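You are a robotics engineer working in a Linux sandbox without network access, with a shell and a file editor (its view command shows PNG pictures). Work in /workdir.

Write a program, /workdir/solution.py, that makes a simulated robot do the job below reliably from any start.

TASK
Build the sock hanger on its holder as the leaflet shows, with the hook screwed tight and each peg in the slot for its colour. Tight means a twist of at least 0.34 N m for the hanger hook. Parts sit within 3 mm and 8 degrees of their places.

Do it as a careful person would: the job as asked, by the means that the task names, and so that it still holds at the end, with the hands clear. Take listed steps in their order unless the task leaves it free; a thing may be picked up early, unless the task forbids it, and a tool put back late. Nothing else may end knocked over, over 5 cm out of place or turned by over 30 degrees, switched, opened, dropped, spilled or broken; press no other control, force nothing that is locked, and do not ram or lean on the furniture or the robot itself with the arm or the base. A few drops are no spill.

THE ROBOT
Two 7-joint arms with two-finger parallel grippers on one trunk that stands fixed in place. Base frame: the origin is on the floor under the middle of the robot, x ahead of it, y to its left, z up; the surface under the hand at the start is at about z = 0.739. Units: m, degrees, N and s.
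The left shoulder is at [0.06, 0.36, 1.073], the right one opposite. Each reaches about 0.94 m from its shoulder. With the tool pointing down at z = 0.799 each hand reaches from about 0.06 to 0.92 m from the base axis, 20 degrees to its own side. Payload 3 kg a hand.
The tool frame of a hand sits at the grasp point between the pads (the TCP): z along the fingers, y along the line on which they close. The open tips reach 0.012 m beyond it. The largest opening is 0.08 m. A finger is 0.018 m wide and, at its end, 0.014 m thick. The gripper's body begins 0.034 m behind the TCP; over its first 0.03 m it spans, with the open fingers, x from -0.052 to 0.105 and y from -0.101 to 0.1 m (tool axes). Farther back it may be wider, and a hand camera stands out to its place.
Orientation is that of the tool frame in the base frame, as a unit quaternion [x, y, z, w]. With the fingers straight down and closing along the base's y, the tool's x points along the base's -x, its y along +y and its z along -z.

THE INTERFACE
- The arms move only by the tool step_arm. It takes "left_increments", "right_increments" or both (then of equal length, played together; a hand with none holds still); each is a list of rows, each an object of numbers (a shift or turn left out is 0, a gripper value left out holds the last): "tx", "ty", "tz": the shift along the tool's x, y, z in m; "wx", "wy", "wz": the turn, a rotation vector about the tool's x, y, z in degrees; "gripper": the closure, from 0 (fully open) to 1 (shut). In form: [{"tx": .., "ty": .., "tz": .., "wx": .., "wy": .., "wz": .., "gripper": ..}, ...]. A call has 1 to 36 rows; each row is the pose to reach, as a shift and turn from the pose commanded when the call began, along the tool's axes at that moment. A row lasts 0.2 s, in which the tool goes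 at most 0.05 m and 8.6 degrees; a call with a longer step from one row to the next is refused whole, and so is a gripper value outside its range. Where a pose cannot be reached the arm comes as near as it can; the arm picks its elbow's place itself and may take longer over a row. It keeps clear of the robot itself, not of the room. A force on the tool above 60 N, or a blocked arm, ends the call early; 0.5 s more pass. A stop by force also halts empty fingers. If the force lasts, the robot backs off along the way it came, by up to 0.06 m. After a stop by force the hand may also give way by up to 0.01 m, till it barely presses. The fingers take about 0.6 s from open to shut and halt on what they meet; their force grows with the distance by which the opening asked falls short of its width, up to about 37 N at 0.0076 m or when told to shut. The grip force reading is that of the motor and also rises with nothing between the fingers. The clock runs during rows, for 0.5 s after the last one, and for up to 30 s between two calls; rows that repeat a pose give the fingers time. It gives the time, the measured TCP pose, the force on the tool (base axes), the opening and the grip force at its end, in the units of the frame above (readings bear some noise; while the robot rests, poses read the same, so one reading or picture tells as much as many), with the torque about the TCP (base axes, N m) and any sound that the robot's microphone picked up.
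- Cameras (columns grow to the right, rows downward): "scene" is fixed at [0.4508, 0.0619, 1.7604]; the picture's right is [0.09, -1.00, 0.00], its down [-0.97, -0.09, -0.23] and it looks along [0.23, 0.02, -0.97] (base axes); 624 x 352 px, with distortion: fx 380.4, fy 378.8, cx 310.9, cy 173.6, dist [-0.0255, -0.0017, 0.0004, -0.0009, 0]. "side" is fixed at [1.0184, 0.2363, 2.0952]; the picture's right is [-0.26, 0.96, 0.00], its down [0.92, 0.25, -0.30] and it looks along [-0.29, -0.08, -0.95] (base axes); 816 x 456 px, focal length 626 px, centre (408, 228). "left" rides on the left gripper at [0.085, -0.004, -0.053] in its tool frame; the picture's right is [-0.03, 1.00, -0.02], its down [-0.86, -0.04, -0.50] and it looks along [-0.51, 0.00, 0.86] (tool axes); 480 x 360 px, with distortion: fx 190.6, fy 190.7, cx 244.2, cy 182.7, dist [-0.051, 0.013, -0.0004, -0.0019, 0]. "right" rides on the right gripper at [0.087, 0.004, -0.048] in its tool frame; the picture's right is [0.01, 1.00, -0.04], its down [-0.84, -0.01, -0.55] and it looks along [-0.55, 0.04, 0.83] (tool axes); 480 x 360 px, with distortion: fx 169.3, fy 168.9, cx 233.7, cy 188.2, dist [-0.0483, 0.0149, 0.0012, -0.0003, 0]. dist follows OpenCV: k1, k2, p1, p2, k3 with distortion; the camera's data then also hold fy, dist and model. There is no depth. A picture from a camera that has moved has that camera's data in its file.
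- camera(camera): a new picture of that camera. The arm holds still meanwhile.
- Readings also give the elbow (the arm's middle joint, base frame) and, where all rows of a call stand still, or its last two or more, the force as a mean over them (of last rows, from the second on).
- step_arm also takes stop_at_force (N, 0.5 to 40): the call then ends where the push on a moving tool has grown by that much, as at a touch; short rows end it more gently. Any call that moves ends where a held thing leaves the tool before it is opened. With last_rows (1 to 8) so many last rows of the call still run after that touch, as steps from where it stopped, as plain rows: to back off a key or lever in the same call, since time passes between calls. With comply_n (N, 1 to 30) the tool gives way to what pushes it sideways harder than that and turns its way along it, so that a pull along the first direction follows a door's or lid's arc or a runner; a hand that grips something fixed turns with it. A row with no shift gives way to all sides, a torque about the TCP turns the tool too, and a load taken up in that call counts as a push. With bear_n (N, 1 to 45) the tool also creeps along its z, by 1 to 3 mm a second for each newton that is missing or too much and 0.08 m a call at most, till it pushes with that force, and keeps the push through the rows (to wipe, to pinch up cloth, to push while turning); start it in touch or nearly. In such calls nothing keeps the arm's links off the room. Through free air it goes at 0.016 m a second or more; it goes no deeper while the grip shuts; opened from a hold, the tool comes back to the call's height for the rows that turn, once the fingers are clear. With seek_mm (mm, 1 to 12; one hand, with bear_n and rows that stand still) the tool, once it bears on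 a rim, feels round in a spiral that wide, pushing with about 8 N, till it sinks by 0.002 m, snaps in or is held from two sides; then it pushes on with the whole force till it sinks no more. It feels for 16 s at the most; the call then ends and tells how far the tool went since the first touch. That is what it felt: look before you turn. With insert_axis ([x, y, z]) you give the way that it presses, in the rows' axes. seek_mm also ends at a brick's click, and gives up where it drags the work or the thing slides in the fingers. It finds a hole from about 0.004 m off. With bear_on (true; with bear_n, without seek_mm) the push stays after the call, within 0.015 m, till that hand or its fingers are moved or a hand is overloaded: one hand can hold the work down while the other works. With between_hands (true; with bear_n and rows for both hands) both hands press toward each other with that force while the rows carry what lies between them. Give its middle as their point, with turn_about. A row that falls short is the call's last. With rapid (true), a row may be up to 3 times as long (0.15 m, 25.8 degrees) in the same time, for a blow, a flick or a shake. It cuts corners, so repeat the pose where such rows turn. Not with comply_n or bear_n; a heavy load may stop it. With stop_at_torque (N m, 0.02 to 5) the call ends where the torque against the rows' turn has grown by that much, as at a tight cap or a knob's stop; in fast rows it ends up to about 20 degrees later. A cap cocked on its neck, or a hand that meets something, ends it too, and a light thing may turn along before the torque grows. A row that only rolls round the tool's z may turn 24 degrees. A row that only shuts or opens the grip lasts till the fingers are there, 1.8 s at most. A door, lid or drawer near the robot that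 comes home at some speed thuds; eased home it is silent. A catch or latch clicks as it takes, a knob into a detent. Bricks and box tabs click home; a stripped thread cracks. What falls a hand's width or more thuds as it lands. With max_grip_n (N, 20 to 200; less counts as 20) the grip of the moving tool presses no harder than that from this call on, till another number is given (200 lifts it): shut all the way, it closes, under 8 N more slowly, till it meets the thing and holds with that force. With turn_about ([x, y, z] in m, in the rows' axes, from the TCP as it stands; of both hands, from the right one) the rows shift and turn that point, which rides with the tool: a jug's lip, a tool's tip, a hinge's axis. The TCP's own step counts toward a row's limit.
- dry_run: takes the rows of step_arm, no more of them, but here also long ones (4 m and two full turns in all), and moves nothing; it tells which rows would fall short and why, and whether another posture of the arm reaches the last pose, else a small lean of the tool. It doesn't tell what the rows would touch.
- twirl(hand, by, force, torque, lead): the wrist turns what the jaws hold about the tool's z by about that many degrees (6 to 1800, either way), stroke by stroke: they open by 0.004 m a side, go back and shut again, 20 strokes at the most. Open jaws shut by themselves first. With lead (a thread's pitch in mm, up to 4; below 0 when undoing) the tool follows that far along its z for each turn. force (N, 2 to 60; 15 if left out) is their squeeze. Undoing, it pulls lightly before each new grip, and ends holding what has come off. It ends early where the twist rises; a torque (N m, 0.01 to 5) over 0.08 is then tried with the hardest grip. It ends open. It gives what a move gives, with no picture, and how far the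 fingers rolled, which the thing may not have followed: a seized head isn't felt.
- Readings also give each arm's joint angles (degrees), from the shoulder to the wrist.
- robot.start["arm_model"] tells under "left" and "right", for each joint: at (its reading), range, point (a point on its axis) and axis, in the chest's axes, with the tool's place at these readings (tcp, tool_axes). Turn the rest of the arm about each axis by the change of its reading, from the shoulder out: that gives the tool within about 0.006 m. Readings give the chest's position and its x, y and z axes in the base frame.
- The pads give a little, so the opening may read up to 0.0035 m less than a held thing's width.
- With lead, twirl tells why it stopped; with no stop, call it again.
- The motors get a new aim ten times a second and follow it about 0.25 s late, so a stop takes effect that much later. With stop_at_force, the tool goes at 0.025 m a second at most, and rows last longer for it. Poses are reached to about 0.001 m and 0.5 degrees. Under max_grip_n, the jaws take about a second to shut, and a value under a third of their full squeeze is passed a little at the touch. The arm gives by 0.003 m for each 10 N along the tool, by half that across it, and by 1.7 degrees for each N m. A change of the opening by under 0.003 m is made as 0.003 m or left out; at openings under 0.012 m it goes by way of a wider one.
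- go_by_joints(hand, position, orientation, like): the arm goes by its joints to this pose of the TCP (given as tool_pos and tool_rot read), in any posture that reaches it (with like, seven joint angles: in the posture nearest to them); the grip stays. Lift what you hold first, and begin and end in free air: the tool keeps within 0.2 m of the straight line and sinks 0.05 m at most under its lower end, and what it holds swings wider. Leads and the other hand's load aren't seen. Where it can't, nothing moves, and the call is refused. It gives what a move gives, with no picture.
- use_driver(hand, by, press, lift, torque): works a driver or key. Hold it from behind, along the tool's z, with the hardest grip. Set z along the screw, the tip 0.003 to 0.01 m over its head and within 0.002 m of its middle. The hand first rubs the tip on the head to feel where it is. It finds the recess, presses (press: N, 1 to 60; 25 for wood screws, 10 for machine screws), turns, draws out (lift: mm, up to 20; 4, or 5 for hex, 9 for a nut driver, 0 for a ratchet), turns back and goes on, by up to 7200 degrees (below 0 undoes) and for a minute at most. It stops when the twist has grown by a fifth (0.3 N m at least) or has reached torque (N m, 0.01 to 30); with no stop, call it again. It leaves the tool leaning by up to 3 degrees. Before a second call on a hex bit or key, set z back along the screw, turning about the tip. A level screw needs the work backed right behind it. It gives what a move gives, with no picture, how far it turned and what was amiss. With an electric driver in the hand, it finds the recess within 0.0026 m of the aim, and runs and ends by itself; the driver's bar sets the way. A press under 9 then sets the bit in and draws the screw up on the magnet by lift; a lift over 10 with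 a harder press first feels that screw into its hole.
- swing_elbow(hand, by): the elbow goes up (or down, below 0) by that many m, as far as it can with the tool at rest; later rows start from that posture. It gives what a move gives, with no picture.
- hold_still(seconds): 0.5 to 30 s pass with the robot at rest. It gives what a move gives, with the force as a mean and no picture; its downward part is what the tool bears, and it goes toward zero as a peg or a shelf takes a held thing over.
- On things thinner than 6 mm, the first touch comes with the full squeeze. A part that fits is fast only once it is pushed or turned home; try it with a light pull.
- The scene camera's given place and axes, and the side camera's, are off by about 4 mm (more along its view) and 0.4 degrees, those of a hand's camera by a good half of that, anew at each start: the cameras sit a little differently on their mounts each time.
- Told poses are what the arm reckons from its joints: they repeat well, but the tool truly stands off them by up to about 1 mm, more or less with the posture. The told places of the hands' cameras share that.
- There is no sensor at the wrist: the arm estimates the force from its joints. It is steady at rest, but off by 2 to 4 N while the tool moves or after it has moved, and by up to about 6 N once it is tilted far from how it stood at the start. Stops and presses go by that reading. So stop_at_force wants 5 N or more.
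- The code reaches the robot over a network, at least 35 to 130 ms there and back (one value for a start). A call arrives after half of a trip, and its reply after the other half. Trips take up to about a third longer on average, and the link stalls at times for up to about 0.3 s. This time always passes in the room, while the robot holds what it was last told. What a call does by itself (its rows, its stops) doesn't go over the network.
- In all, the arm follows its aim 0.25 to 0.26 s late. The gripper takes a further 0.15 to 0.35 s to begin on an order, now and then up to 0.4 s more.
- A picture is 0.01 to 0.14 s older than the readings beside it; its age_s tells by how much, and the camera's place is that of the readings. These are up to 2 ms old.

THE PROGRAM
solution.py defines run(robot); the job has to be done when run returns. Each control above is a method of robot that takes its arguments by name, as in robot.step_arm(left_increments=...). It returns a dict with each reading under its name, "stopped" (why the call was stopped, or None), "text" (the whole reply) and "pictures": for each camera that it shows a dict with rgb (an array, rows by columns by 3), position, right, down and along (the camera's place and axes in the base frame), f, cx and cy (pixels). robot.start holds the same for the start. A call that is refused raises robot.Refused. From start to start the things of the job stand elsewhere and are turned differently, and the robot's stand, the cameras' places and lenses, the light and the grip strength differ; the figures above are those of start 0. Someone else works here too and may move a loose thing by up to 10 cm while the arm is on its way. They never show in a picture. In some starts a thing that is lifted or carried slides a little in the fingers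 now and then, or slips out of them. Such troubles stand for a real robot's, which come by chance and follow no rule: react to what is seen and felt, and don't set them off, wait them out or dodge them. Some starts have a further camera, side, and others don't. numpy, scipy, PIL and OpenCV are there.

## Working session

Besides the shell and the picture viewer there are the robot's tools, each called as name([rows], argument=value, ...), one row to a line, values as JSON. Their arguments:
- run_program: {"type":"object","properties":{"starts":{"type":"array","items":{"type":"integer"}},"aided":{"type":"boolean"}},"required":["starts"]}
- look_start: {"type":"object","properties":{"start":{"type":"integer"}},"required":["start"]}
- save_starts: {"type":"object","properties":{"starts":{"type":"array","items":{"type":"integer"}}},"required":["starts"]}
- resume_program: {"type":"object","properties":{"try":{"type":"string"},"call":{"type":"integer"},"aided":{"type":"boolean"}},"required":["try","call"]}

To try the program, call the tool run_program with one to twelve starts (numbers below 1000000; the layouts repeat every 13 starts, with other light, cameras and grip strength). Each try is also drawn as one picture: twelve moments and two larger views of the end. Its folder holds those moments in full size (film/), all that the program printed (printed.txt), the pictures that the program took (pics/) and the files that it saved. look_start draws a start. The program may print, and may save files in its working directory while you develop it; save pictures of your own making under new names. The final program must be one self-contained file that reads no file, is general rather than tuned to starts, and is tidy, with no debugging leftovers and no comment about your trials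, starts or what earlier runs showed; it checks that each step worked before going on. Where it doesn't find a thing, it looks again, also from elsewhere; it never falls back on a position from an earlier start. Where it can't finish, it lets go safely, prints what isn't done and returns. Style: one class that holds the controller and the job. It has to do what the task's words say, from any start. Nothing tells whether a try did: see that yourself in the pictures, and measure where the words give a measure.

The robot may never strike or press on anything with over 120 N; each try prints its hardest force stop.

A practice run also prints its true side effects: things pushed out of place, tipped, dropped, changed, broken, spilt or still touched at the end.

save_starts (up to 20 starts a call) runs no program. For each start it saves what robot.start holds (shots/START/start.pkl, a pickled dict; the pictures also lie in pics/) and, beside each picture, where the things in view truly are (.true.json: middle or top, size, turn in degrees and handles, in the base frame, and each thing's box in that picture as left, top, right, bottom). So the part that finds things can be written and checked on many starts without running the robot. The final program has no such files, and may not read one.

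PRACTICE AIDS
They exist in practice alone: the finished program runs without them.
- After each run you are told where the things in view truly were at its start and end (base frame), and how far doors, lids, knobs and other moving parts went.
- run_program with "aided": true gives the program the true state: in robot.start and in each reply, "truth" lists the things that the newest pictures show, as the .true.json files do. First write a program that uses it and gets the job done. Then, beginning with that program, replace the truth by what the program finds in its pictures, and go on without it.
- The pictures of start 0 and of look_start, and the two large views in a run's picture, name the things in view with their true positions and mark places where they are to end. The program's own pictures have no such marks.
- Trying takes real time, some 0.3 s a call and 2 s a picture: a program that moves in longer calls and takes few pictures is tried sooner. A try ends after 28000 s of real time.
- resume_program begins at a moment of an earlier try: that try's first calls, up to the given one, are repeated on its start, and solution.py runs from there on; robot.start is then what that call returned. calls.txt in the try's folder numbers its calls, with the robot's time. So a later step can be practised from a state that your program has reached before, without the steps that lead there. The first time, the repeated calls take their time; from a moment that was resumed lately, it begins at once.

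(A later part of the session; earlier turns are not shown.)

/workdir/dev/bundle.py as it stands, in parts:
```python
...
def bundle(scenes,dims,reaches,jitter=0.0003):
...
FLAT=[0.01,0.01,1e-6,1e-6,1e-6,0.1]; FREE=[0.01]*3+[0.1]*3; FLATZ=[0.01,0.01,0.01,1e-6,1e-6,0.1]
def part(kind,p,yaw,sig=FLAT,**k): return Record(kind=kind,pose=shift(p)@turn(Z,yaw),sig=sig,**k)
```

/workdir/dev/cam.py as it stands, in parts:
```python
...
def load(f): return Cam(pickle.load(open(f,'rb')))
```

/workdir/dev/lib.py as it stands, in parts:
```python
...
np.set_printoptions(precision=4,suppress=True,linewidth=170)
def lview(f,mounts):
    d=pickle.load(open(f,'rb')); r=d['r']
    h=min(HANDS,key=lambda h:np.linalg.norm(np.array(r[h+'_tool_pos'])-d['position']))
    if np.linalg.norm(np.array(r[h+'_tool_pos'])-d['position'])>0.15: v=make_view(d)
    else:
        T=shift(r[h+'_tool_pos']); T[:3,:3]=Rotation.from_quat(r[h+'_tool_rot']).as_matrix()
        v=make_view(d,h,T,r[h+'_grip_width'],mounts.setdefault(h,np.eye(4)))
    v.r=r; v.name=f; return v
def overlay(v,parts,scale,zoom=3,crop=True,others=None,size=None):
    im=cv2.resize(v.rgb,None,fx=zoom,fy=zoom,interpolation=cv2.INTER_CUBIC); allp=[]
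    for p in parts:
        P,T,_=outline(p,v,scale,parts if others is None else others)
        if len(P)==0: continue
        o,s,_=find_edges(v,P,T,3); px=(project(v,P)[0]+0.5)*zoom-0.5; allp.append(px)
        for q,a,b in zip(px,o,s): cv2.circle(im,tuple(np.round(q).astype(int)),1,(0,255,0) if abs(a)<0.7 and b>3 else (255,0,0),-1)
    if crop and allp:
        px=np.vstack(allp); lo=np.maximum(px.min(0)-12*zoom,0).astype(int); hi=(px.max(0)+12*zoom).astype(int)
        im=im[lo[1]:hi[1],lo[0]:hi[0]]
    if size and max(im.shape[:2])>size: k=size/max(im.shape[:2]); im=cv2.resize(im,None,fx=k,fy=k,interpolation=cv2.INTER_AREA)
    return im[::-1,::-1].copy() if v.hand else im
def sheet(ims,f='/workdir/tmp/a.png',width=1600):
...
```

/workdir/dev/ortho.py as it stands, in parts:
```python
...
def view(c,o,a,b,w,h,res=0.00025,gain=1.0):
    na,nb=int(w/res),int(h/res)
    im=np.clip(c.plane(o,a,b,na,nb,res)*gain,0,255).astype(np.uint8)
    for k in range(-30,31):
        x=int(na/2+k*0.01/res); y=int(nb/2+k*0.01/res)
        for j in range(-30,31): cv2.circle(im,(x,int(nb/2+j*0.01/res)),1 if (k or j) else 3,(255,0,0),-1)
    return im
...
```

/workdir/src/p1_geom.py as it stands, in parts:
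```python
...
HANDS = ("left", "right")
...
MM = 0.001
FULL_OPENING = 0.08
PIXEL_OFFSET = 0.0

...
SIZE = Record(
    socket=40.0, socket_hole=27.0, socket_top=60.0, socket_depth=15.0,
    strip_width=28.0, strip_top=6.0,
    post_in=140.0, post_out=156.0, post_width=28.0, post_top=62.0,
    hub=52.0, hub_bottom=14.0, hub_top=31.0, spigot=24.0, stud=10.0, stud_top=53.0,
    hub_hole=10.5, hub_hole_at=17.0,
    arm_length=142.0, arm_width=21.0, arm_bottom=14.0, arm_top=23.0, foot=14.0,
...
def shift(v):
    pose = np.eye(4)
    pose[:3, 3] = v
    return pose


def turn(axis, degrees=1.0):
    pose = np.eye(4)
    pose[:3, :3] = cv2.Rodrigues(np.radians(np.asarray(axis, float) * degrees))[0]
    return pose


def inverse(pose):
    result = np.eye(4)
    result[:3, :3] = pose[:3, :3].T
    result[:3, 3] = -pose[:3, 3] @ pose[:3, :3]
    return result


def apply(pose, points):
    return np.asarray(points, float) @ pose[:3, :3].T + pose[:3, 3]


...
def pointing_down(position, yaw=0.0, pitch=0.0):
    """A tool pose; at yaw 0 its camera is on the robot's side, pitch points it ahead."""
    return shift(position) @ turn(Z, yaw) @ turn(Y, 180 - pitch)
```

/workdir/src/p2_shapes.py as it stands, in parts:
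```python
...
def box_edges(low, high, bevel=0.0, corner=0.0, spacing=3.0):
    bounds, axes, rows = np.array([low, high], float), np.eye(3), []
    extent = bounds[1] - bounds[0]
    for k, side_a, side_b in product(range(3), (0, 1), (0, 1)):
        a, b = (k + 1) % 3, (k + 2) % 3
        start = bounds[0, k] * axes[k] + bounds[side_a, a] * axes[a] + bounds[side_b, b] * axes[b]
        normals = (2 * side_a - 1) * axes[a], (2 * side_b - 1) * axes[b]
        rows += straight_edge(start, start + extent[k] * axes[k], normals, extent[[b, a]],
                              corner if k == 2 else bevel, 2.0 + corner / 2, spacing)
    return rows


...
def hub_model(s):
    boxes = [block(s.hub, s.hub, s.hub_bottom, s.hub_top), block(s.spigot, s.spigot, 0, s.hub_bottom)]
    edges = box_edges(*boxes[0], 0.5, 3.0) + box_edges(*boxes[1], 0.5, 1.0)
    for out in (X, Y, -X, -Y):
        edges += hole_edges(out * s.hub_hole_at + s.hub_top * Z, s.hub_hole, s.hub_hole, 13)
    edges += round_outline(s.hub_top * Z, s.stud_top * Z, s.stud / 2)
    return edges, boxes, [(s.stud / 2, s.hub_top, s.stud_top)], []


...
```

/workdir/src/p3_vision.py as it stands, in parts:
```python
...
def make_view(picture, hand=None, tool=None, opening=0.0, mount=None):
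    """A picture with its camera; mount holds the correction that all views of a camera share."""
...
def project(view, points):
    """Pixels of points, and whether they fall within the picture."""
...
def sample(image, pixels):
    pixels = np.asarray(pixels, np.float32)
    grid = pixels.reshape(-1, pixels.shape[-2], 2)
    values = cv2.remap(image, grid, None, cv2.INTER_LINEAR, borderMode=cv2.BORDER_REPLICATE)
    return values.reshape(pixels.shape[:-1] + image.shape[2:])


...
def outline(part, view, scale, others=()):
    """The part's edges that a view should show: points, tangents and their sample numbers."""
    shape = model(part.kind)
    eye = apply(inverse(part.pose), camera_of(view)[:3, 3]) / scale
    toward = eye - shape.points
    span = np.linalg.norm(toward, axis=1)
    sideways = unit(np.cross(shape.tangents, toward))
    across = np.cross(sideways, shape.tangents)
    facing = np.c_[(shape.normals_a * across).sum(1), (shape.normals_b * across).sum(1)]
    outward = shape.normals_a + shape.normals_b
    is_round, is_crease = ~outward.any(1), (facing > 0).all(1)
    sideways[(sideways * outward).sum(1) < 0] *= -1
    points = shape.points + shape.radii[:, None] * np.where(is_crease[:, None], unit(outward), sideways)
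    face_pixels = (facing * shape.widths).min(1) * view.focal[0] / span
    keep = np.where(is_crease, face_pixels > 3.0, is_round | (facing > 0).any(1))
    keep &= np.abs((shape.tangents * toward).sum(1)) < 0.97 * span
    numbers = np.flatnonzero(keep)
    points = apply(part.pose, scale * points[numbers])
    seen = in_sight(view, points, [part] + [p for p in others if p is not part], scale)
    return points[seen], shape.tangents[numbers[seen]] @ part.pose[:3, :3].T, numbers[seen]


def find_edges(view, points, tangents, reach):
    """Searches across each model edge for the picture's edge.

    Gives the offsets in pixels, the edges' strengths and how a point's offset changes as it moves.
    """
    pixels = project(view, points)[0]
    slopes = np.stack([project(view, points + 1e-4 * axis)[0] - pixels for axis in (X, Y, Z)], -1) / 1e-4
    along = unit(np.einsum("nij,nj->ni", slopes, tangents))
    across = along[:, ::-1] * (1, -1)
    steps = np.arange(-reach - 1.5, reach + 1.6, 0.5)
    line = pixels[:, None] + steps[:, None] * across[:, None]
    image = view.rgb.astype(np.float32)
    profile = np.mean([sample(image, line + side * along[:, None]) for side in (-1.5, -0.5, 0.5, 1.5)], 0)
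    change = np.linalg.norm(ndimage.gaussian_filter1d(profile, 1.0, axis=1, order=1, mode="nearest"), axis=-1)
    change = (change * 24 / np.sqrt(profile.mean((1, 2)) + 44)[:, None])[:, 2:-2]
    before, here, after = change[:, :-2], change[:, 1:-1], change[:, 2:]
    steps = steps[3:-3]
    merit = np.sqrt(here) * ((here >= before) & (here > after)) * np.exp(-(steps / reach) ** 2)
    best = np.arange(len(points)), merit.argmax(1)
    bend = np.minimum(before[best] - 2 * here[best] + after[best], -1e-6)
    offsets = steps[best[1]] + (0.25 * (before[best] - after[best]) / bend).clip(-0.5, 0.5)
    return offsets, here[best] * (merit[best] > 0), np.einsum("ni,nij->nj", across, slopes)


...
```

View /workdir/tmp/a.png

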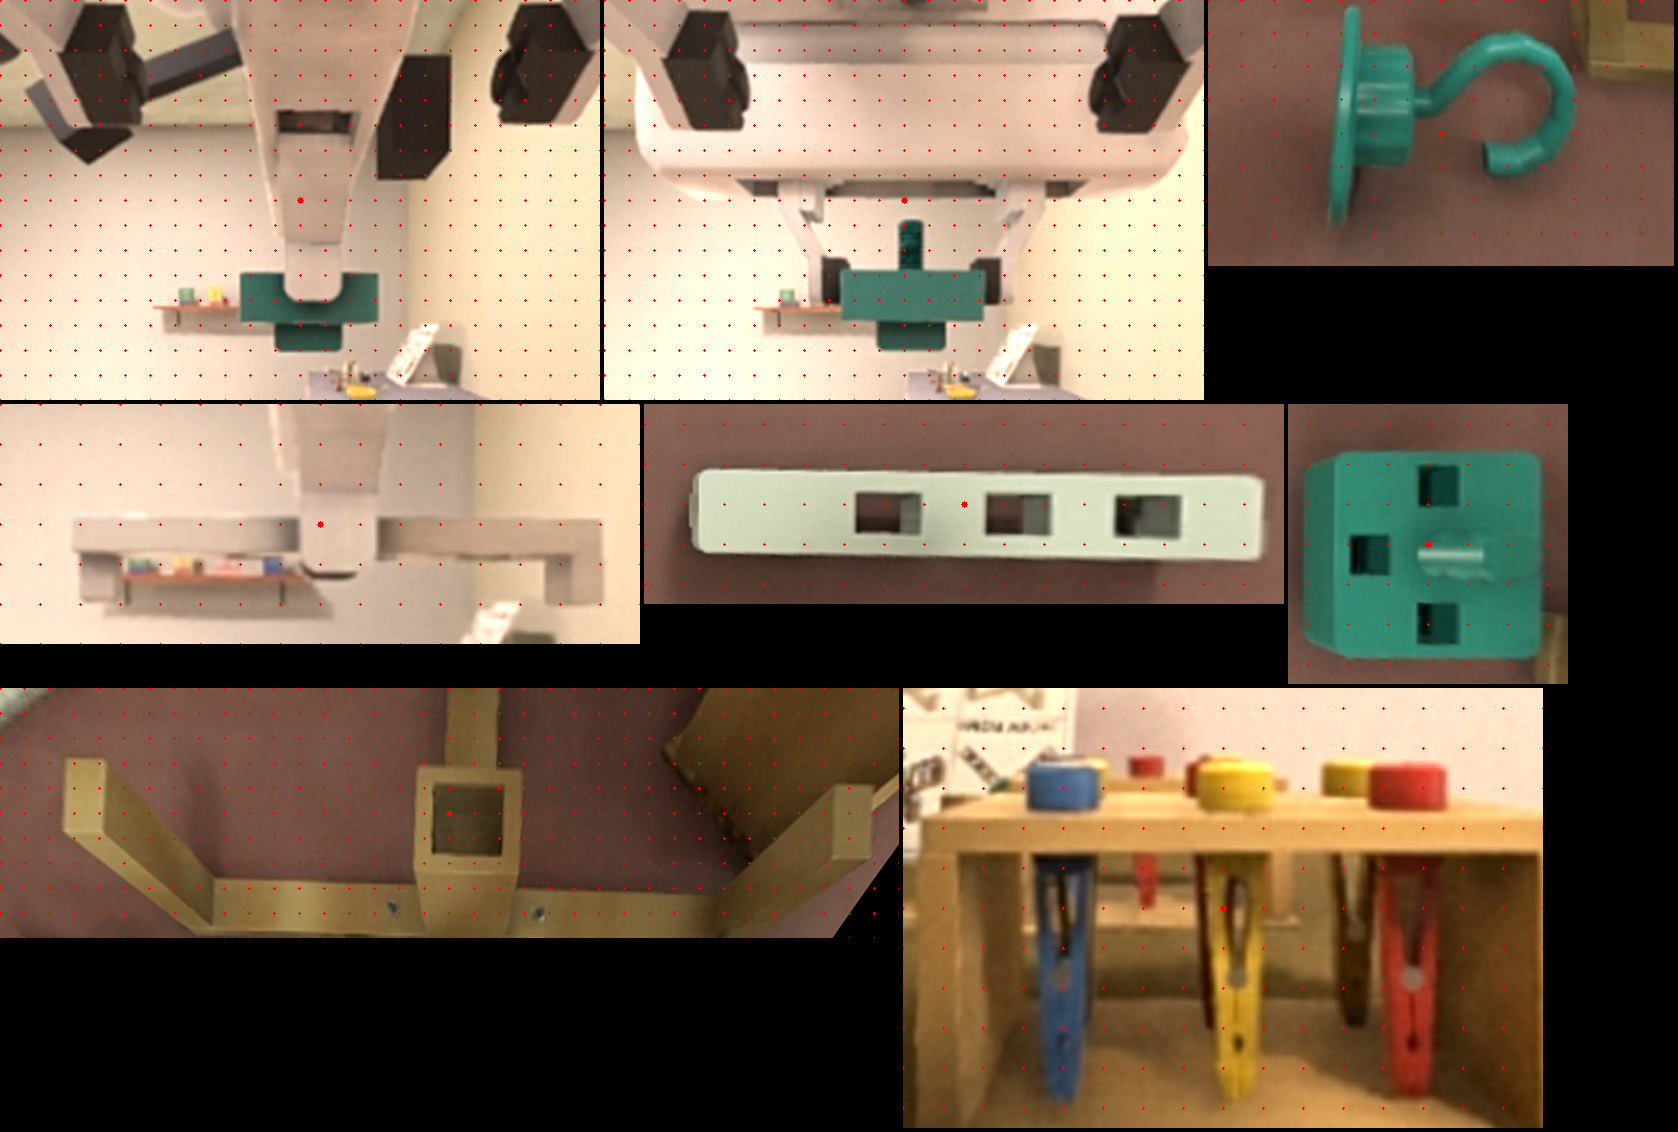

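```bash
cd /workdir; python3 - <<'EOF'
import re
s=open('dev/lib.py').read()
a=s.index('def lview'); b=s.index('def overlay')
s=s[:a]+'''def lview(f,mounts,opening=0.08):
    d=pickle.load(open(f,'rb')); r=d['r']
    st=pickle.load(open('/workdir/shots/%s/start.pkl'%f.split('_start')[1].split('/')[0],'rb'))
    v=make_view(d)
    for h in HANDS:
        if st['pictures'][h]['f']==d['f']:
            T=shift(st[h+'_tool_pos']); T[:3,:3]=Rotation.from_quat(st[h+'_tool_rot']).as_matrix()
            v=make_view(d,h,v.told@inverse(make_view(st['pictures'][h]).told)@T,opening,mounts.setdefault(h,np.eye(4)))
    v.r=r; v.name=f; return v
'''+s[b:]
open('dev/lib.py','w').write(s)
EOF
rm tmp/a.png; python3 dev/m1.py 0.5 | grep -e median -e scale; time python3 dev/m1.py 0 | tail -22
```

```text
median abs 0.5377558842301369
scale 0.9689999761732909 {'left': (array([ 1.3554, -1.7876,  2.5337]), array([ 0.3481,  0.3262, -0.0527])), 'right': (array([0., 0., 0.]), array([0., 0., 0.]))} jit [0.2838 0.3361 0.6635 0.5643 0.6776 1.0577]
scale 0.981999969875077 {'left': (array([0.9951, 3.378 , 0.446 ]), array([-0.0431, -0.0179,  0.0874])), 'right': (array([ 0.2611, -0.5528, -3.2221]), array([-0.2162, -0.1767, -0.195 ]))} jit [0.5347 0.3845 0.7262 0.7208 1.3537 0.8138]
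median abs 0.15751786530017853
scale 0.9689999760043221 {'left': (array([ 1.8704, -3.5264,  3.801 ]), array([ 0.0797,  0.2248, -0.1526])), 'right': (array([0., 0., 0.]), array([0., 0., 0.]))} jit [0.1641 0.1162 0.1863 0.1702 0.3652 0.4086]
scale 0.9834905115791496 {'left': (array([0.3779, 1.6893, 2.1487]), array([-0.2387,  0.0759, -0.189 ])), 'right': (array([ 2.2007,  0.8776, -2.4504]), array([ 0.2729, -0.197 ,  0.1494]))} jit [0.3615 0.2346 0.3281 0.3744 0.4186 0.6199]
   rack [ 0.6241 -0.1286  0.7387] 95.4 x.z,y.z [-0.  0. 90.]
   rack [ 0.8302 -0.0894  0.7387] 98.3 x.z,y.z [ 0.  0. 90.]
median abs 0.17824296653270721
socket=41.75, socket_hole=27.68, socket_top=61.44, strip_width=28.34, strip_top=5.82, post_in=139.07, post_out=154.12, post_width=28.48, post_top=66.32, hub=51.57, hub_bottom=10.73, hub_top=28.74, spigot=31.51(+-0.3), stud=10.96, stud_top=53.00(+-3.0), hub_hole=10.07, hub_hole_at=17.14, arm_length=141.13, arm_width=21.09, arm_bottom=12.65, arm_top=21.77, foot=9.58, tenon=9.69, tenon_at=-64.77, tenon_bottom=0.68, slot_length=16.71, slot_width=10.79, slot_first=-22.86, slot_pitch=32.40, rack_length=136.25(+-0.4), rack_width=92.22(+-0.2), rack_top=77.52(+-0.2), rack_board=7.00(+-3.0), head=18.77, head_height=10.49, peg_length=73.50(+-3.0), peg_width=14.00(+-3.0), peg_tip=7.00(+-3.0), peg_thickness=9.00(+-3.0), flange=51.83(+-0.3), flange_top=2.08(+-0.2), boss=31.22(+-0.2), boss_top=19.98, wire=5.80, ring=18.20, ring_at=49.04(+-0.2), stem_top=25.01(+-0.4)
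scale 0.9689999806585994 {'left': (array([ 2.0312, -3.3438,  3.6884]), array([ 0.0103,  0.2903, -0.1448])), 'right': (array([0., 0., 0.]), array([0., 0., 0.]))} jit [0.1722 0.1188 0.1891 0.2138 0.3722 0.4371]
   holder [0.7412 0.0025 0.7468] 43.2 x.z,y.z [ 0.  0. 90.]
   hub [0.6246 0.1667 0.7468] -42.8 x.z,y.z [-0. -0. 90.]
   arm [0.6502 0.3462 0.7468] 61.7 x.z,y.z [-0. -0. 90.]
   arm [0.8222 0.3269 0.7468] -177.8 x.z,y.z [ 0.1 -0.2 89.8]
   arm [0.7423 0.1295 0.7468] -78.6 x.z,y.z [-0.1  0.5 89.5]
   arm [0.788  0.2798 0.7468] -0.5 x.z,y.z [-0.1  0.3 89.7]
   hook [0.8667 0.2124 0.7725] -173.6 x.z,y.z [82.8 -4.7 -5.4]
scale 0.9835892593485847 {'left': (array([0.7148, 1.8004, 1.9306]), array([-0.3422,  0.116 , -0.2335])), 'right': (array([ 2.7393,  1.3143, -2.3527]), array([ 0.1794, -0.1649,  0.1117]))} jit [0.3543 0.1589 0.3154 0.3437 0.3963 0.5701]
   holder [0.71   0.0952 0.7387] 46.7 x.z,y.z [-0.  0. 90.]
   hub [0.7478 0.2331 0.7387] -135.0 x.z,y.z [ 0.  0. 90.]
   arm [0.5357 0.3417 0.7387] -65.8 x.z,y.z [-3.  -5.7 83.5]
   arm [0.6872 0.3508 0.7387] -71.8 x.z,y.z [ 0.1 -8.2 81.8]
   arm [0.8104 0.421  0.7387] -56.2 x.z,y.z [ 0.1  1.  89. ]
   arm [0.6246 0.177  0.7387] 76.3 x.z,y.z [ 0.1 -0.2 89.7]
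   rack [ 0.6249 -0.1261  0.7387] 94.9 x.z,y.z [-0.  0. 90.]
   rack [ 0.8298 -0.0886  0.7387] 97.2 x.z,y.z [ 0. -0. 90.]
[array([ 0.6028, -0.1346,  0.8146]), array([ 0.6513, -0.1739,  0.8148]), array([ 0.6445, -0.0875,  0.8144]), array([ 0.5995, -0.0911,  0.8147]), array([ 0.648 , -0.1304,  0.8151]), array([ 0.6066, -0.1775,  0.8151])]/workdir/dev/bundle.py:60: RuntimeWarning: invalid value encountered in arcsin
  if p.kind!='peg': print('  ',p.kind,p.pose[:3,3],round(heading(p.pose[:3,0]),1),'x.z,y.z',np.degrees(np.arcsin(p.pose[2,:3])).round(1))

real	0m31.309s
user	0m41.972s
sys	0m0.164s
```

View /workdir/tmp/a.png

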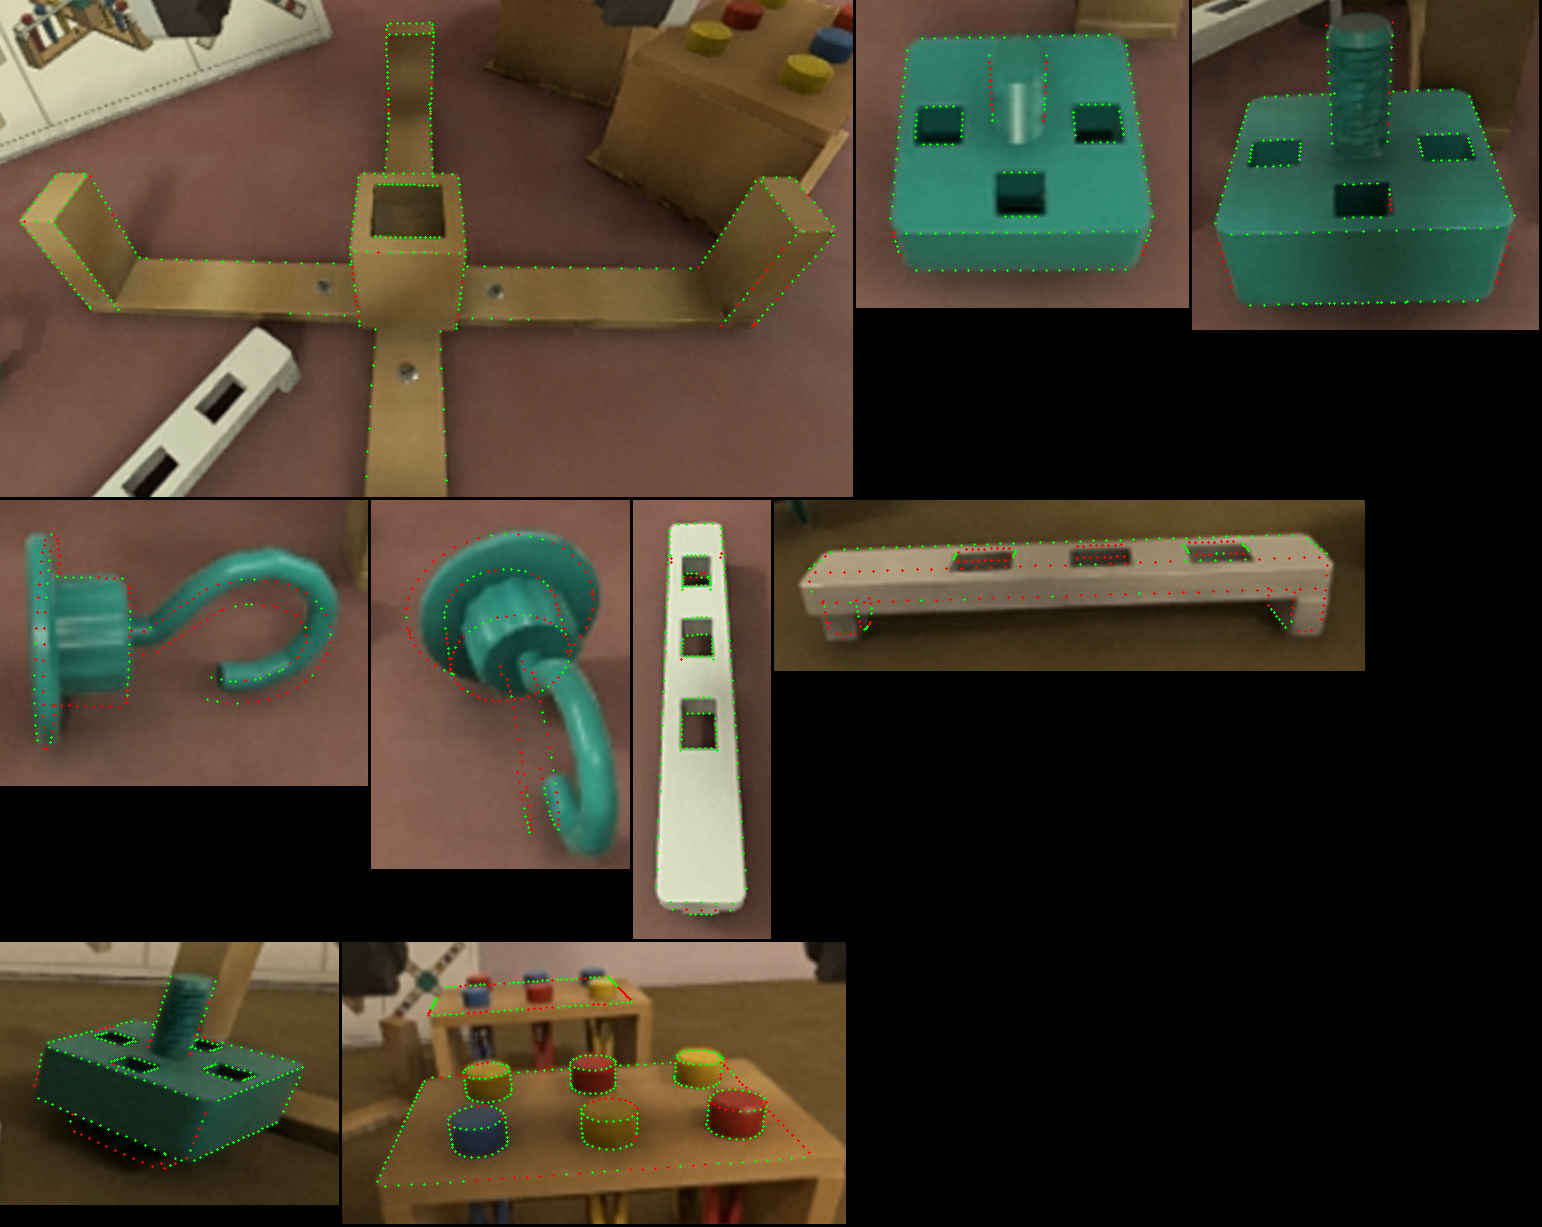

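```bash
cd /workdir; python3 - <<'EOF'
import re
s=open('src/p3_vision.py').read()
s=s.replace('''ndimage.gaussian_filter1d(profile, 1.0, axis=1, order=1, mode="nearest"), axis=-1)''','''ndimage.gaussian_filter1d(profile, blur, axis=1, order=1, mode="nearest"), axis=-1)''')
s=s.replace('''    image = view.rgb.astype(np.float32)
''','''    image, blur = view.rgb.astype(np.float32), max(1.0, reach / 3)
''')
s=s.replace("merit = np.sqrt(here) * ((","merit = here * ((")
s=s.replace("keep = np.where(is_crease, face_pixels > 3.0,","keep = np.where(is_crease, (face_pixels > 3.0) & (shape.radii < 1.5 * MM),")
open('src/p3_vision.py','w').write(s)
s=open('src/p2_shapes.py').read()
s=s.replace("box_edges(*boxes[0], 0.5, 3.0)","box_edges(*boxes[0], 0.5, s.hub_corner)").replace("2.0 + corner / 2, spacing","2.0 + round(corner) / 2, spacing")
open('src/p2_shapes.py','w').write(s)
EOF
cat > dev/setsize.py <<'EOF'
import re,sys
s=open('/workdir/src/p1_geom.py').read()
for k,v in re.findall(r'(\w+)=(-?[\d.]+)',' '.join(sys.argv[1:])):
    s,n=re.subn(r'(?<=[ (])%s=-?[\d.]+,'%k,'%s=%s,'%(k,round(float(v),2)),s,count=1); assert n,k
open('/workdir/src/p1_geom.py','w').write(s)
EOF
sed -i 's/hub_hole=10.5,/hub_corner=4.0, hub_hole=10.5,/' src/p1_geom.py
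python3 dev/setsize.py socket=41.75, socket_hole=27.68, socket_top=61.44, strip_width=28.34, strip_top=5.82, post_in=139.07, post_out=154.12, post_width=28.48, post_top=66.32, hub=51.57, hub_bottom=11.5, hub_top=29.3, stud=10.5 hub_hole=10.07, hub_hole_at=17.14, arm_length=141.13, arm_width=21.09, arm_bottom=13.3, arm_top=22.4 slot_length=16.71, slot_width=10.79, slot_first=-22.86, slot_pitch=32.40 rack_length=150 rack_width=96 rack_top=78 spigot=26
sed -i 's/np.arcsin(p.pose\[2,:3\])/np.arcsin(p.pose[2,:3].clip(-1,1))/' dev/bundle.py
cat > dev/m1.py <<'EOF'
from bundle import *
import lib
lib.PIXEL_OFFSET=float(sys.argv[1])
m={}; V=[lview(f,m) for f in sorted(glob.glob('runs/006_start18/p0*.pkl'))]
V[10].opening=0.05; V[16].opening=0.02
z=0.7468; A=FLAT
pre=range(10)
hook=Record(kind='hook',pose=shift([0.865,0.209,z+0.026])@turn(Z,-136)@turn(Y,93)@turn(Z,180),sig=FREE,views=range(8))
parts=[part('holder',[0.7412,0.0025,z],43.2,views=range(9)),part('hub',[0.625,0.166,z],-43,views=pre),part('arm',[0.65,0.345,z],62,A,views=list(pre)+[15]),
 part('arm',[0.822,0.326,z],-178,A,views=list(pre)+[15]),part('arm',[0.742,0.129,z],-79,A,views=pre),part('arm',[0.788,0.279,z],0,A,views=list(pre)+[15]),hook]
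m['left'][:3,3]=[0.002,-0.0034,0.0037]
a=Record(views=V,parts=parts,scale=0.969,mounts=m)
m={}; V=[lview(f,m) for f in sorted(glob.glob('runs/003_start0/p0*.pkl'))[7:]]
z=0.7387
hook=Record(kind='hook',pose=shift([0.745,0.492,z+0.026])@turn(Z,135)@turn(Y,93)@turn(Z,180),sig=FREE,views=range(8))
parts=[part('holder',[0.710,0.0952,z],46.7),part('hub',[0.749,0.234,z],-135),part('arm',[0.534,0.34,z],-63,A),part('arm',[0.687,0.351,z],-71,A),part('arm',[0.811,0.422,z],-56,A),part('arm',[0.625,0.178,z],76,A),
 part('rack',[0.6263,-0.132,z],95),part('rack',[0.831,-0.094,z],97)]
for x,y in((0.604,-0.134),(0.652,-0.173),(0.645,-0.087),(0.6,-0.091),(0.649,-0.13),(0.608,-0.177)): parts.append(part('peg',[x,y,0.8165],95,[0.003,0.003,0.003,1e-6,1e-6,1e-6]))
parts.append(hook)
m['left'][:3,3]=[0.0005,0.0017,0.002];m['right'][:3,3]=[0.0022,0.001,-0.0024]
b=Record(views=V,parts=parts,scale=0.982,mounts=m)
bundle([a,b],[],[12,12,8,8,6,5,4],jitter=0.0001)
for i in (10,11,12,13,14): 
    T=a.views[10].tool if i==10 else pointing_down([0.5505,0.05,1.0503],0 if i<13 else 90)
    a.parts.append(Record(kind='hub',pose=T@inverse(a.views[9].tool)@a.parts[1].pose,sig=FREE,views=[i]))
for i in (16,17,18,19,20): 
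    T=a.views[16].tool if i==16 else pointing_down([0.5505,0.05,1.0503],0 if i<19 else 90)
    a.parts.append(Record(kind='arm',pose=T@inverse(pointing_down([0.6502,0.3451,0.767],62))@a.parts[2].pose,sig=FREE,views=[i]))
for i,j in((8,9),(10,11),(13,14),(15,16)): a.parts[i].views+=a.parts[j].views; a.parts[j].views=[]
bundle([a,b],[],[6,5,4,3],jitter=0.0001)
b.ssig=0.01
dims=[d for d in vars(SIZE) if d not in('rack_pitch','rack_row','socket_depth','stud_top','rack_board') and 'peg' not in d]
print('-----')
bundle([a,b],dims,[5,4,4,3,3,2,2,2,2])
ims=[overlay(a.views[i],[a.parts[k]],a.scale,zm,others=[]) for i,k,zm in((9,1,2),(2,6,3),(3,6,3),(16,12,2),(17,13,3),(18,13,3),(20,15,4),(11,8,3))]
ims+=[overlay(b.views[i],b.parts[k],b.scale,zm,others=b.parts) for i,k,zm in((4,slice(3,4),3),(3,slice(14,15),3),(9,slice(6,14),2))]
sheet(ims)
EOF
export OMP_NUM_THREADS=1; (python3 dev/m1.py 0 | sed -n '/-----/,$p' | grep -e median -e scale > tmp/o0; ) ; python3 dev/m1.py 0.5 | sed -n '/-----/,$p'; cat tmp/o0
```

```text
-----
median abs 0.15677551925182343
socket=41.63, socket_hole=27.79, socket_top=61.65, strip_width=28.37, strip_top=5.91, post_in=139.00, post_out=154.17, post_width=28.33, post_top=66.32, hub=51.63, hub_bottom=10.62, hub_top=28.54, spigot=26.78(+-0.2), stud=10.86, hub_corner=4.34, hub_hole=10.10, hub_hole_at=17.12, arm_length=140.94, arm_width=21.07, arm_bottom=12.52, arm_top=21.64, foot=12.64, tenon=9.64, tenon_at=-64.73, tenon_bottom=0.56, slot_length=16.67, slot_width=10.81, slot_first=-22.82, slot_pitch=32.37, rack_length=147.76(+-0.4), rack_width=91.26(+-0.2), rack_top=77.22(+-0.2), head=18.56, head_height=10.36, flange=53.83(+-0.2), flange_top=2.66(+-0.2), boss=28.59, boss_top=19.85, wire=6.21, ring=18.25, ring_at=48.54(+-0.2), stem_top=24.67(+-0.3)
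scale 0.9689999927986932 {'left': (array([ 1.9317, -3.5545,  3.8211]), array([ 0.0757,  0.206 , -0.1742])), 'right': (array([-0.3318, -0.8955, -0.5534]), array([0.024 , 0.018 , 0.0317]))} jit [0.2383 0.1845 0.1962 0.1854 0.3964 0.3989]
   holder [0.7412 0.0025 0.7468] 43.3 x.z,y.z [ 0.  0. 90.]
   hub [0.6246 0.1666 0.7468] -42.8 x.z,y.z [ 0. -0. 90.]
   arm [0.6501 0.346  0.7468] 61.7 x.z,y.z [-0. -0. 90.]
   arm [0.8222 0.3267 0.7468] -177.8 x.z,y.z [ 0. -0. 90.]
   arm [0.7421 0.1294 0.7468] -78.6 x.z,y.z [-0.  0. 90.]
   arm [0.7879 0.2796 0.7468] -0.5 x.z,y.z [ 0.  0. 90.]
   hook [0.8696 0.2092 0.7713] -109.1 x.z,y.z [85.3  2.  -4.2]
   hub [0.6244 0.167  0.9198] -42.6 x.z,y.z [ 0.1  0.1 89.9]
   hub [0.5518 0.0507 1.02  ] 0.5 x.z,y.z [-0.1  0.2 89.8]
   hub [0.5492 0.051  1.0203] 0.3 x.z,y.z [ 0.2  0.2 89.7]
   hub [0.5522 0.048  1.02  ] 90.1 x.z,y.z [ 0.8  0.6 89. ]
   hub [0.5495 0.0487 1.0203] 90.3 x.z,y.z [ 0.2  0.2 89.7]
   arm [0.6495 0.3467 0.9296] 61.7 x.z,y.z [ 0.2 -0.1 89.7]
   arm [0.5536 0.0502 1.0298] -0.2 x.z,y.z [-0.2 -1.4 88.6]
   arm [0.5513 0.0505 1.0301] -0.3 x.z,y.z [-0. -0. 90.]
   arm [0.5527 0.0512 1.0299] 89.7 x.z,y.z [-0.3 -1.  89. ]
   arm [0.55   0.0508 1.0301] 89.7 x.z,y.z [-0. -0. 90.]
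scale 0.9852876396419928 {'left': (array([0.2001, 1.493 , 2.2509]), array([-0.2585,  0.1509, -0.1951])), 'right': (array([ 1.5395,  1.0064, -0.4777]), array([ 0.2294,  0.1793, -0.0599]))} jit [0.3133 0.2082 0.311  0.3554 0.4034 0.5262]
   holder [0.7079 0.096  0.7387] 47.6 x.z,y.z [-0.  0. 90.]
   hub [0.7477 0.2332 0.7387] -135.0 x.z,y.z [-0.  0. 90.]
   arm [0.5335 0.3397 0.7387] -63.0 x.z,y.z [-0.  0. 90.]
   arm [0.6858 0.3505 0.7387] -71.1 x.z,y.z [ 0.  0. 90.]
   arm [0.8102 0.421  0.7387] -56.2 x.z,y.z [ 0.  0. 90.]
   arm [0.6245 0.177  0.7387] 76.3 x.z,y.z [ 0. -0. 90.]
   rack [ 0.6254 -0.1318  0.7387] 95.1 x.z,y.z [-0.  0. 90.]
   rack [ 0.8214 -0.0949  0.7387] 97.1 x.z,y.z [-0. -0. 90.]
   hook [0.7387 0.4915 0.764 ] -134.1 x.z,y.z [79.  11.   0.4]
median abs 0.16160090267658234
scale 0.9689999985024296 {'left': (array([ 2.0997, -3.4324,  3.7149]), array([-0.0215,  0.264 , -0.1743])), 'right': (array([-0.3294, -0.6553, -0.6372]), array([0.0164, 0.0305, 0.021 ]))} jit [0.2419 0.1868 0.2076 0.1921 0.412  0.4151]
scale 0.984685419415122 {'left': (array([0.4474, 1.8156, 2.1923]), array([-0.3311,  0.1715, -0.1678])), 'right': (array([ 2.1922,  1.1692, -0.225 ]), array([ 0.0963,  0.2246, -0.0771]))} jit [0.3393 0.263  0.3144 0.2152 0.4246 0.5087]
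```

View /workdir/tmp/a.png

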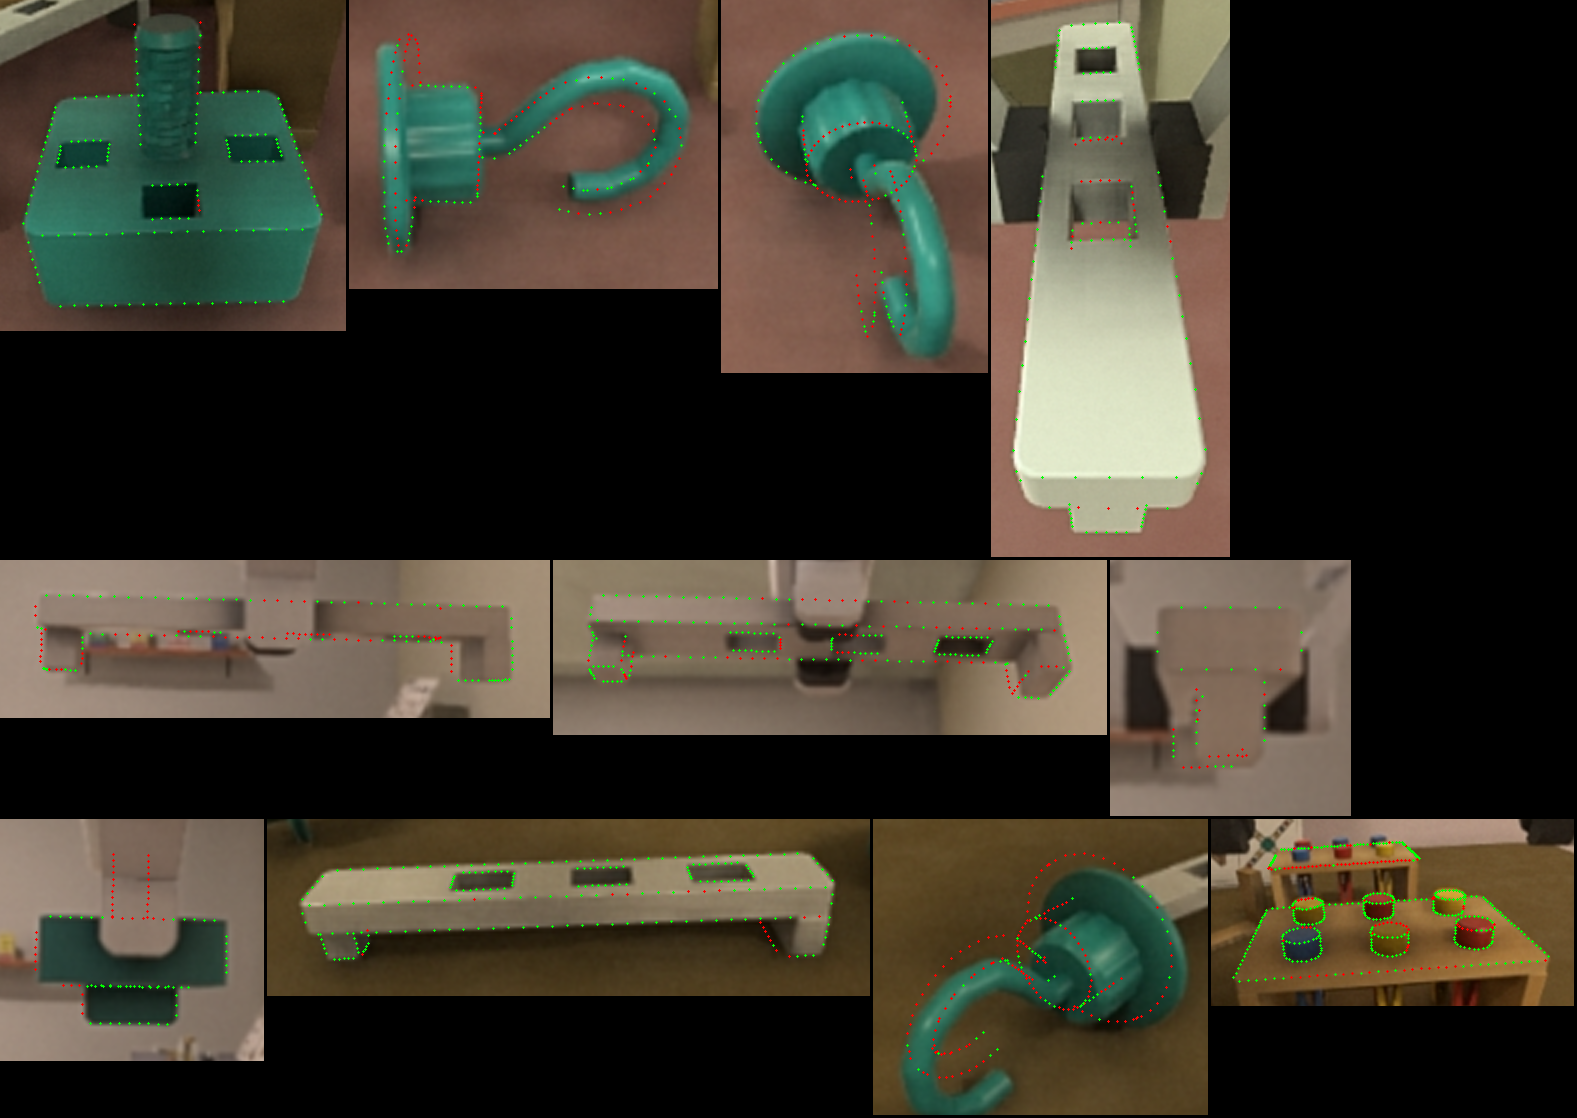

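```bash
cd /workdir; sed -i 's/^PIXEL_OFFSET = 0.0/PIXEL_OFFSET = 0.5/' src/p1_geom.py
python3 dev/setsize.py socket=41.63, socket_hole=27.79, socket_top=62.5, strip_width=28.37, strip_top=6.8, post_in=139.00, post_out=154.17, post_width=28.33, post_top=67.1, hub=51.63, hub_bottom=11.5, hub_top=29.45, spigot=26.8 stud=10.8, hub_corner=4.34, hub_hole=10.10, hub_hole_at=17.12, arm_length=140.94, arm_width=21.07, arm_bottom=13.4, arm_top=22.55, foot=11.5, tenon=9.64, tenon_at=-64.73, tenon_bottom=1.0, slot_length=16.67, slot_width=10.81, slot_first=-22.82, slot_pitch=32.37, rack_length=147.8 rack_width=94 rack_top=78.3 head=18.56, head_height=10.4, flange=53.8 flange_top=3.5 boss=28.6 boss_top=20.5 wire=6.5 ring=17 ring_at=50 stem_top=26
cat > dev/c1.py <<'EOF'
from lib import *
for d in sorted(glob.glob('runs/00[45]_start*')):
    m={}; V=[lview(f,m) for f in sorted(glob.glob(d+'/p0*.pkl')) if 'scene' not in f]
    for h in HANDS:
        vs=[v for v in V if v.hand==h]
        px=np.vstack([v.rgb.reshape(-1,3) for v in vs]).astype(float); px=px[px.max(1)<250]
        lo=px.min(1); w=np.median(px[lo>np.percentile(lo,96)],0); g=w.mean()/w
        v=vs[-1] if h=='right' else vs[1]
        def col(p): return sample(v.rgb.astype(np.float32),project(v,np.array([p]))[0])[0]*g
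        T=v.r['truth']; out=[]
        if h=='right':
            cs=sorted([col([*t['centre'][:2],t['foot_top_z'][1]-0.002]) for t in T if 'peg' in t['name']],key=lambda c:c[1]/c[0])
            out=[cs[0],cs[5],cs[-1]]; c=np.array([t['centre'] for t in T if 'peg' in t['name'] and t['centre'][0]<0.72]).mean(0); out.append(col(c+[0,0,0.03]))
        else:
            for t in T:
                if 'hub' in t['name']: out.append(col(np.array(t['centre'])+apply(turn(Z,t['yaw']),[0.016,0.016,0.003])))
            out+=sorted([col(np.array(t['centre'])+apply(turn(Z,t['yaw']),[-0.05,0,0.011])) for t in T if 'arm' in t['name']],key=sum)[::3]
            out.append(col([0.62,0.55,0.74]))
        print(d[9:],h[0],w.astype(int),*[o.astype(int) for o in out],end=' | ' if h=='left' else '\n')
EOF
python3 dev/c1.py
```

```text
start1 l [195 181 179] [34 89 87] [179 175 170] [192 188 185] [101  85  75] | start1 r [205 192 185] [139  49  53] [191 161  72] [ 61  96 132] [137 104  70]
start2 l [196 190 187] [38 80 77] [192 188 188] [208 203 203] [92 79 53] | start2 r [204 202 185] [150  52  35] [164 144  43] [ 53  82 129] [127  96  65]
start3 l [178 175 160] [34 84 78] [141 142 139] [149 150 149] [89 79 68] | start3 r [224 215 204] [166  53  63] [216 180  72] [ 64 108 155] [169 135  89]
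start4 l [213 199 194] [ 44 127 122] [201 191 183] [211 200 193] [121  98  74] | start4 r [233 223 207] [204  59  66] [240 204  67] [ 68 121 179] [172 134  84]
start5 l [211 199 196] [ 41 126 117] [208 207 205] [218 220 218] [117  98  75] | start5 r [211 203 202] [160  62  50] [209 186  76] [ 72 105 152] [150 123  75]
start6 l [229 210 201] [ 52 110  98] [177 174 167] [209 208 200] [136  98 101] | start6 r [237 227 228] [167  60  47] [222 193  71] [ 63  94 132] [166 123  82]
start10 l [222 204 190] [ 40 122 107] [187 186 181] [217 219 215] [121 100  70] | start10 r [242 201 175] [191  72  57] [217 215  79] [ 84 123 192] [196 151  99]
start11 l [202 186 164] [ 46 120 113] [157 154 148] [207 205 198] [131 102  71] | start11 r [224 206 187] [163  57  77] [209 178  88] [ 67 109 155] [165 130 101]
start12 l [231 228 222] [32 83 76] [143 138 128] [221 222 218] [139  96  90] | start12 r [236 229 210] [187  73  63] [226 207  96] [ 82 127 180] [234 216 108]
start13 l [232 196 176] [ 44 129 121] [206 207 215] [220 237 247] [154 132 123] | start13 r [235 210 176] [168  60  59] [217 185  79] [ 62  94 133] [149 112  78]
start7 l [201 191 191] [ 37 110 108] [180 177 175] [198 196 194] [107  93  79] | start7 r [180 182 165] [129  40  35] [155 129  41] [ 50  81 120] [119  88  51]
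start8 l [238 214 192] [ 44 123 117] [193 187 178] [230 229 224] [111  93  70] | start8 r [229 217 211] [141  60  35] [196 162  58] [ 82  94 121] [154 113  65]
start9 l [242 236 240] [ 56 122 119] [71 62 52] [229 228 218] [131 102  88] | start9 r [240 201 187] [198  65  52] [220 208  73] [ 78 123 184] [184 145  83]
```

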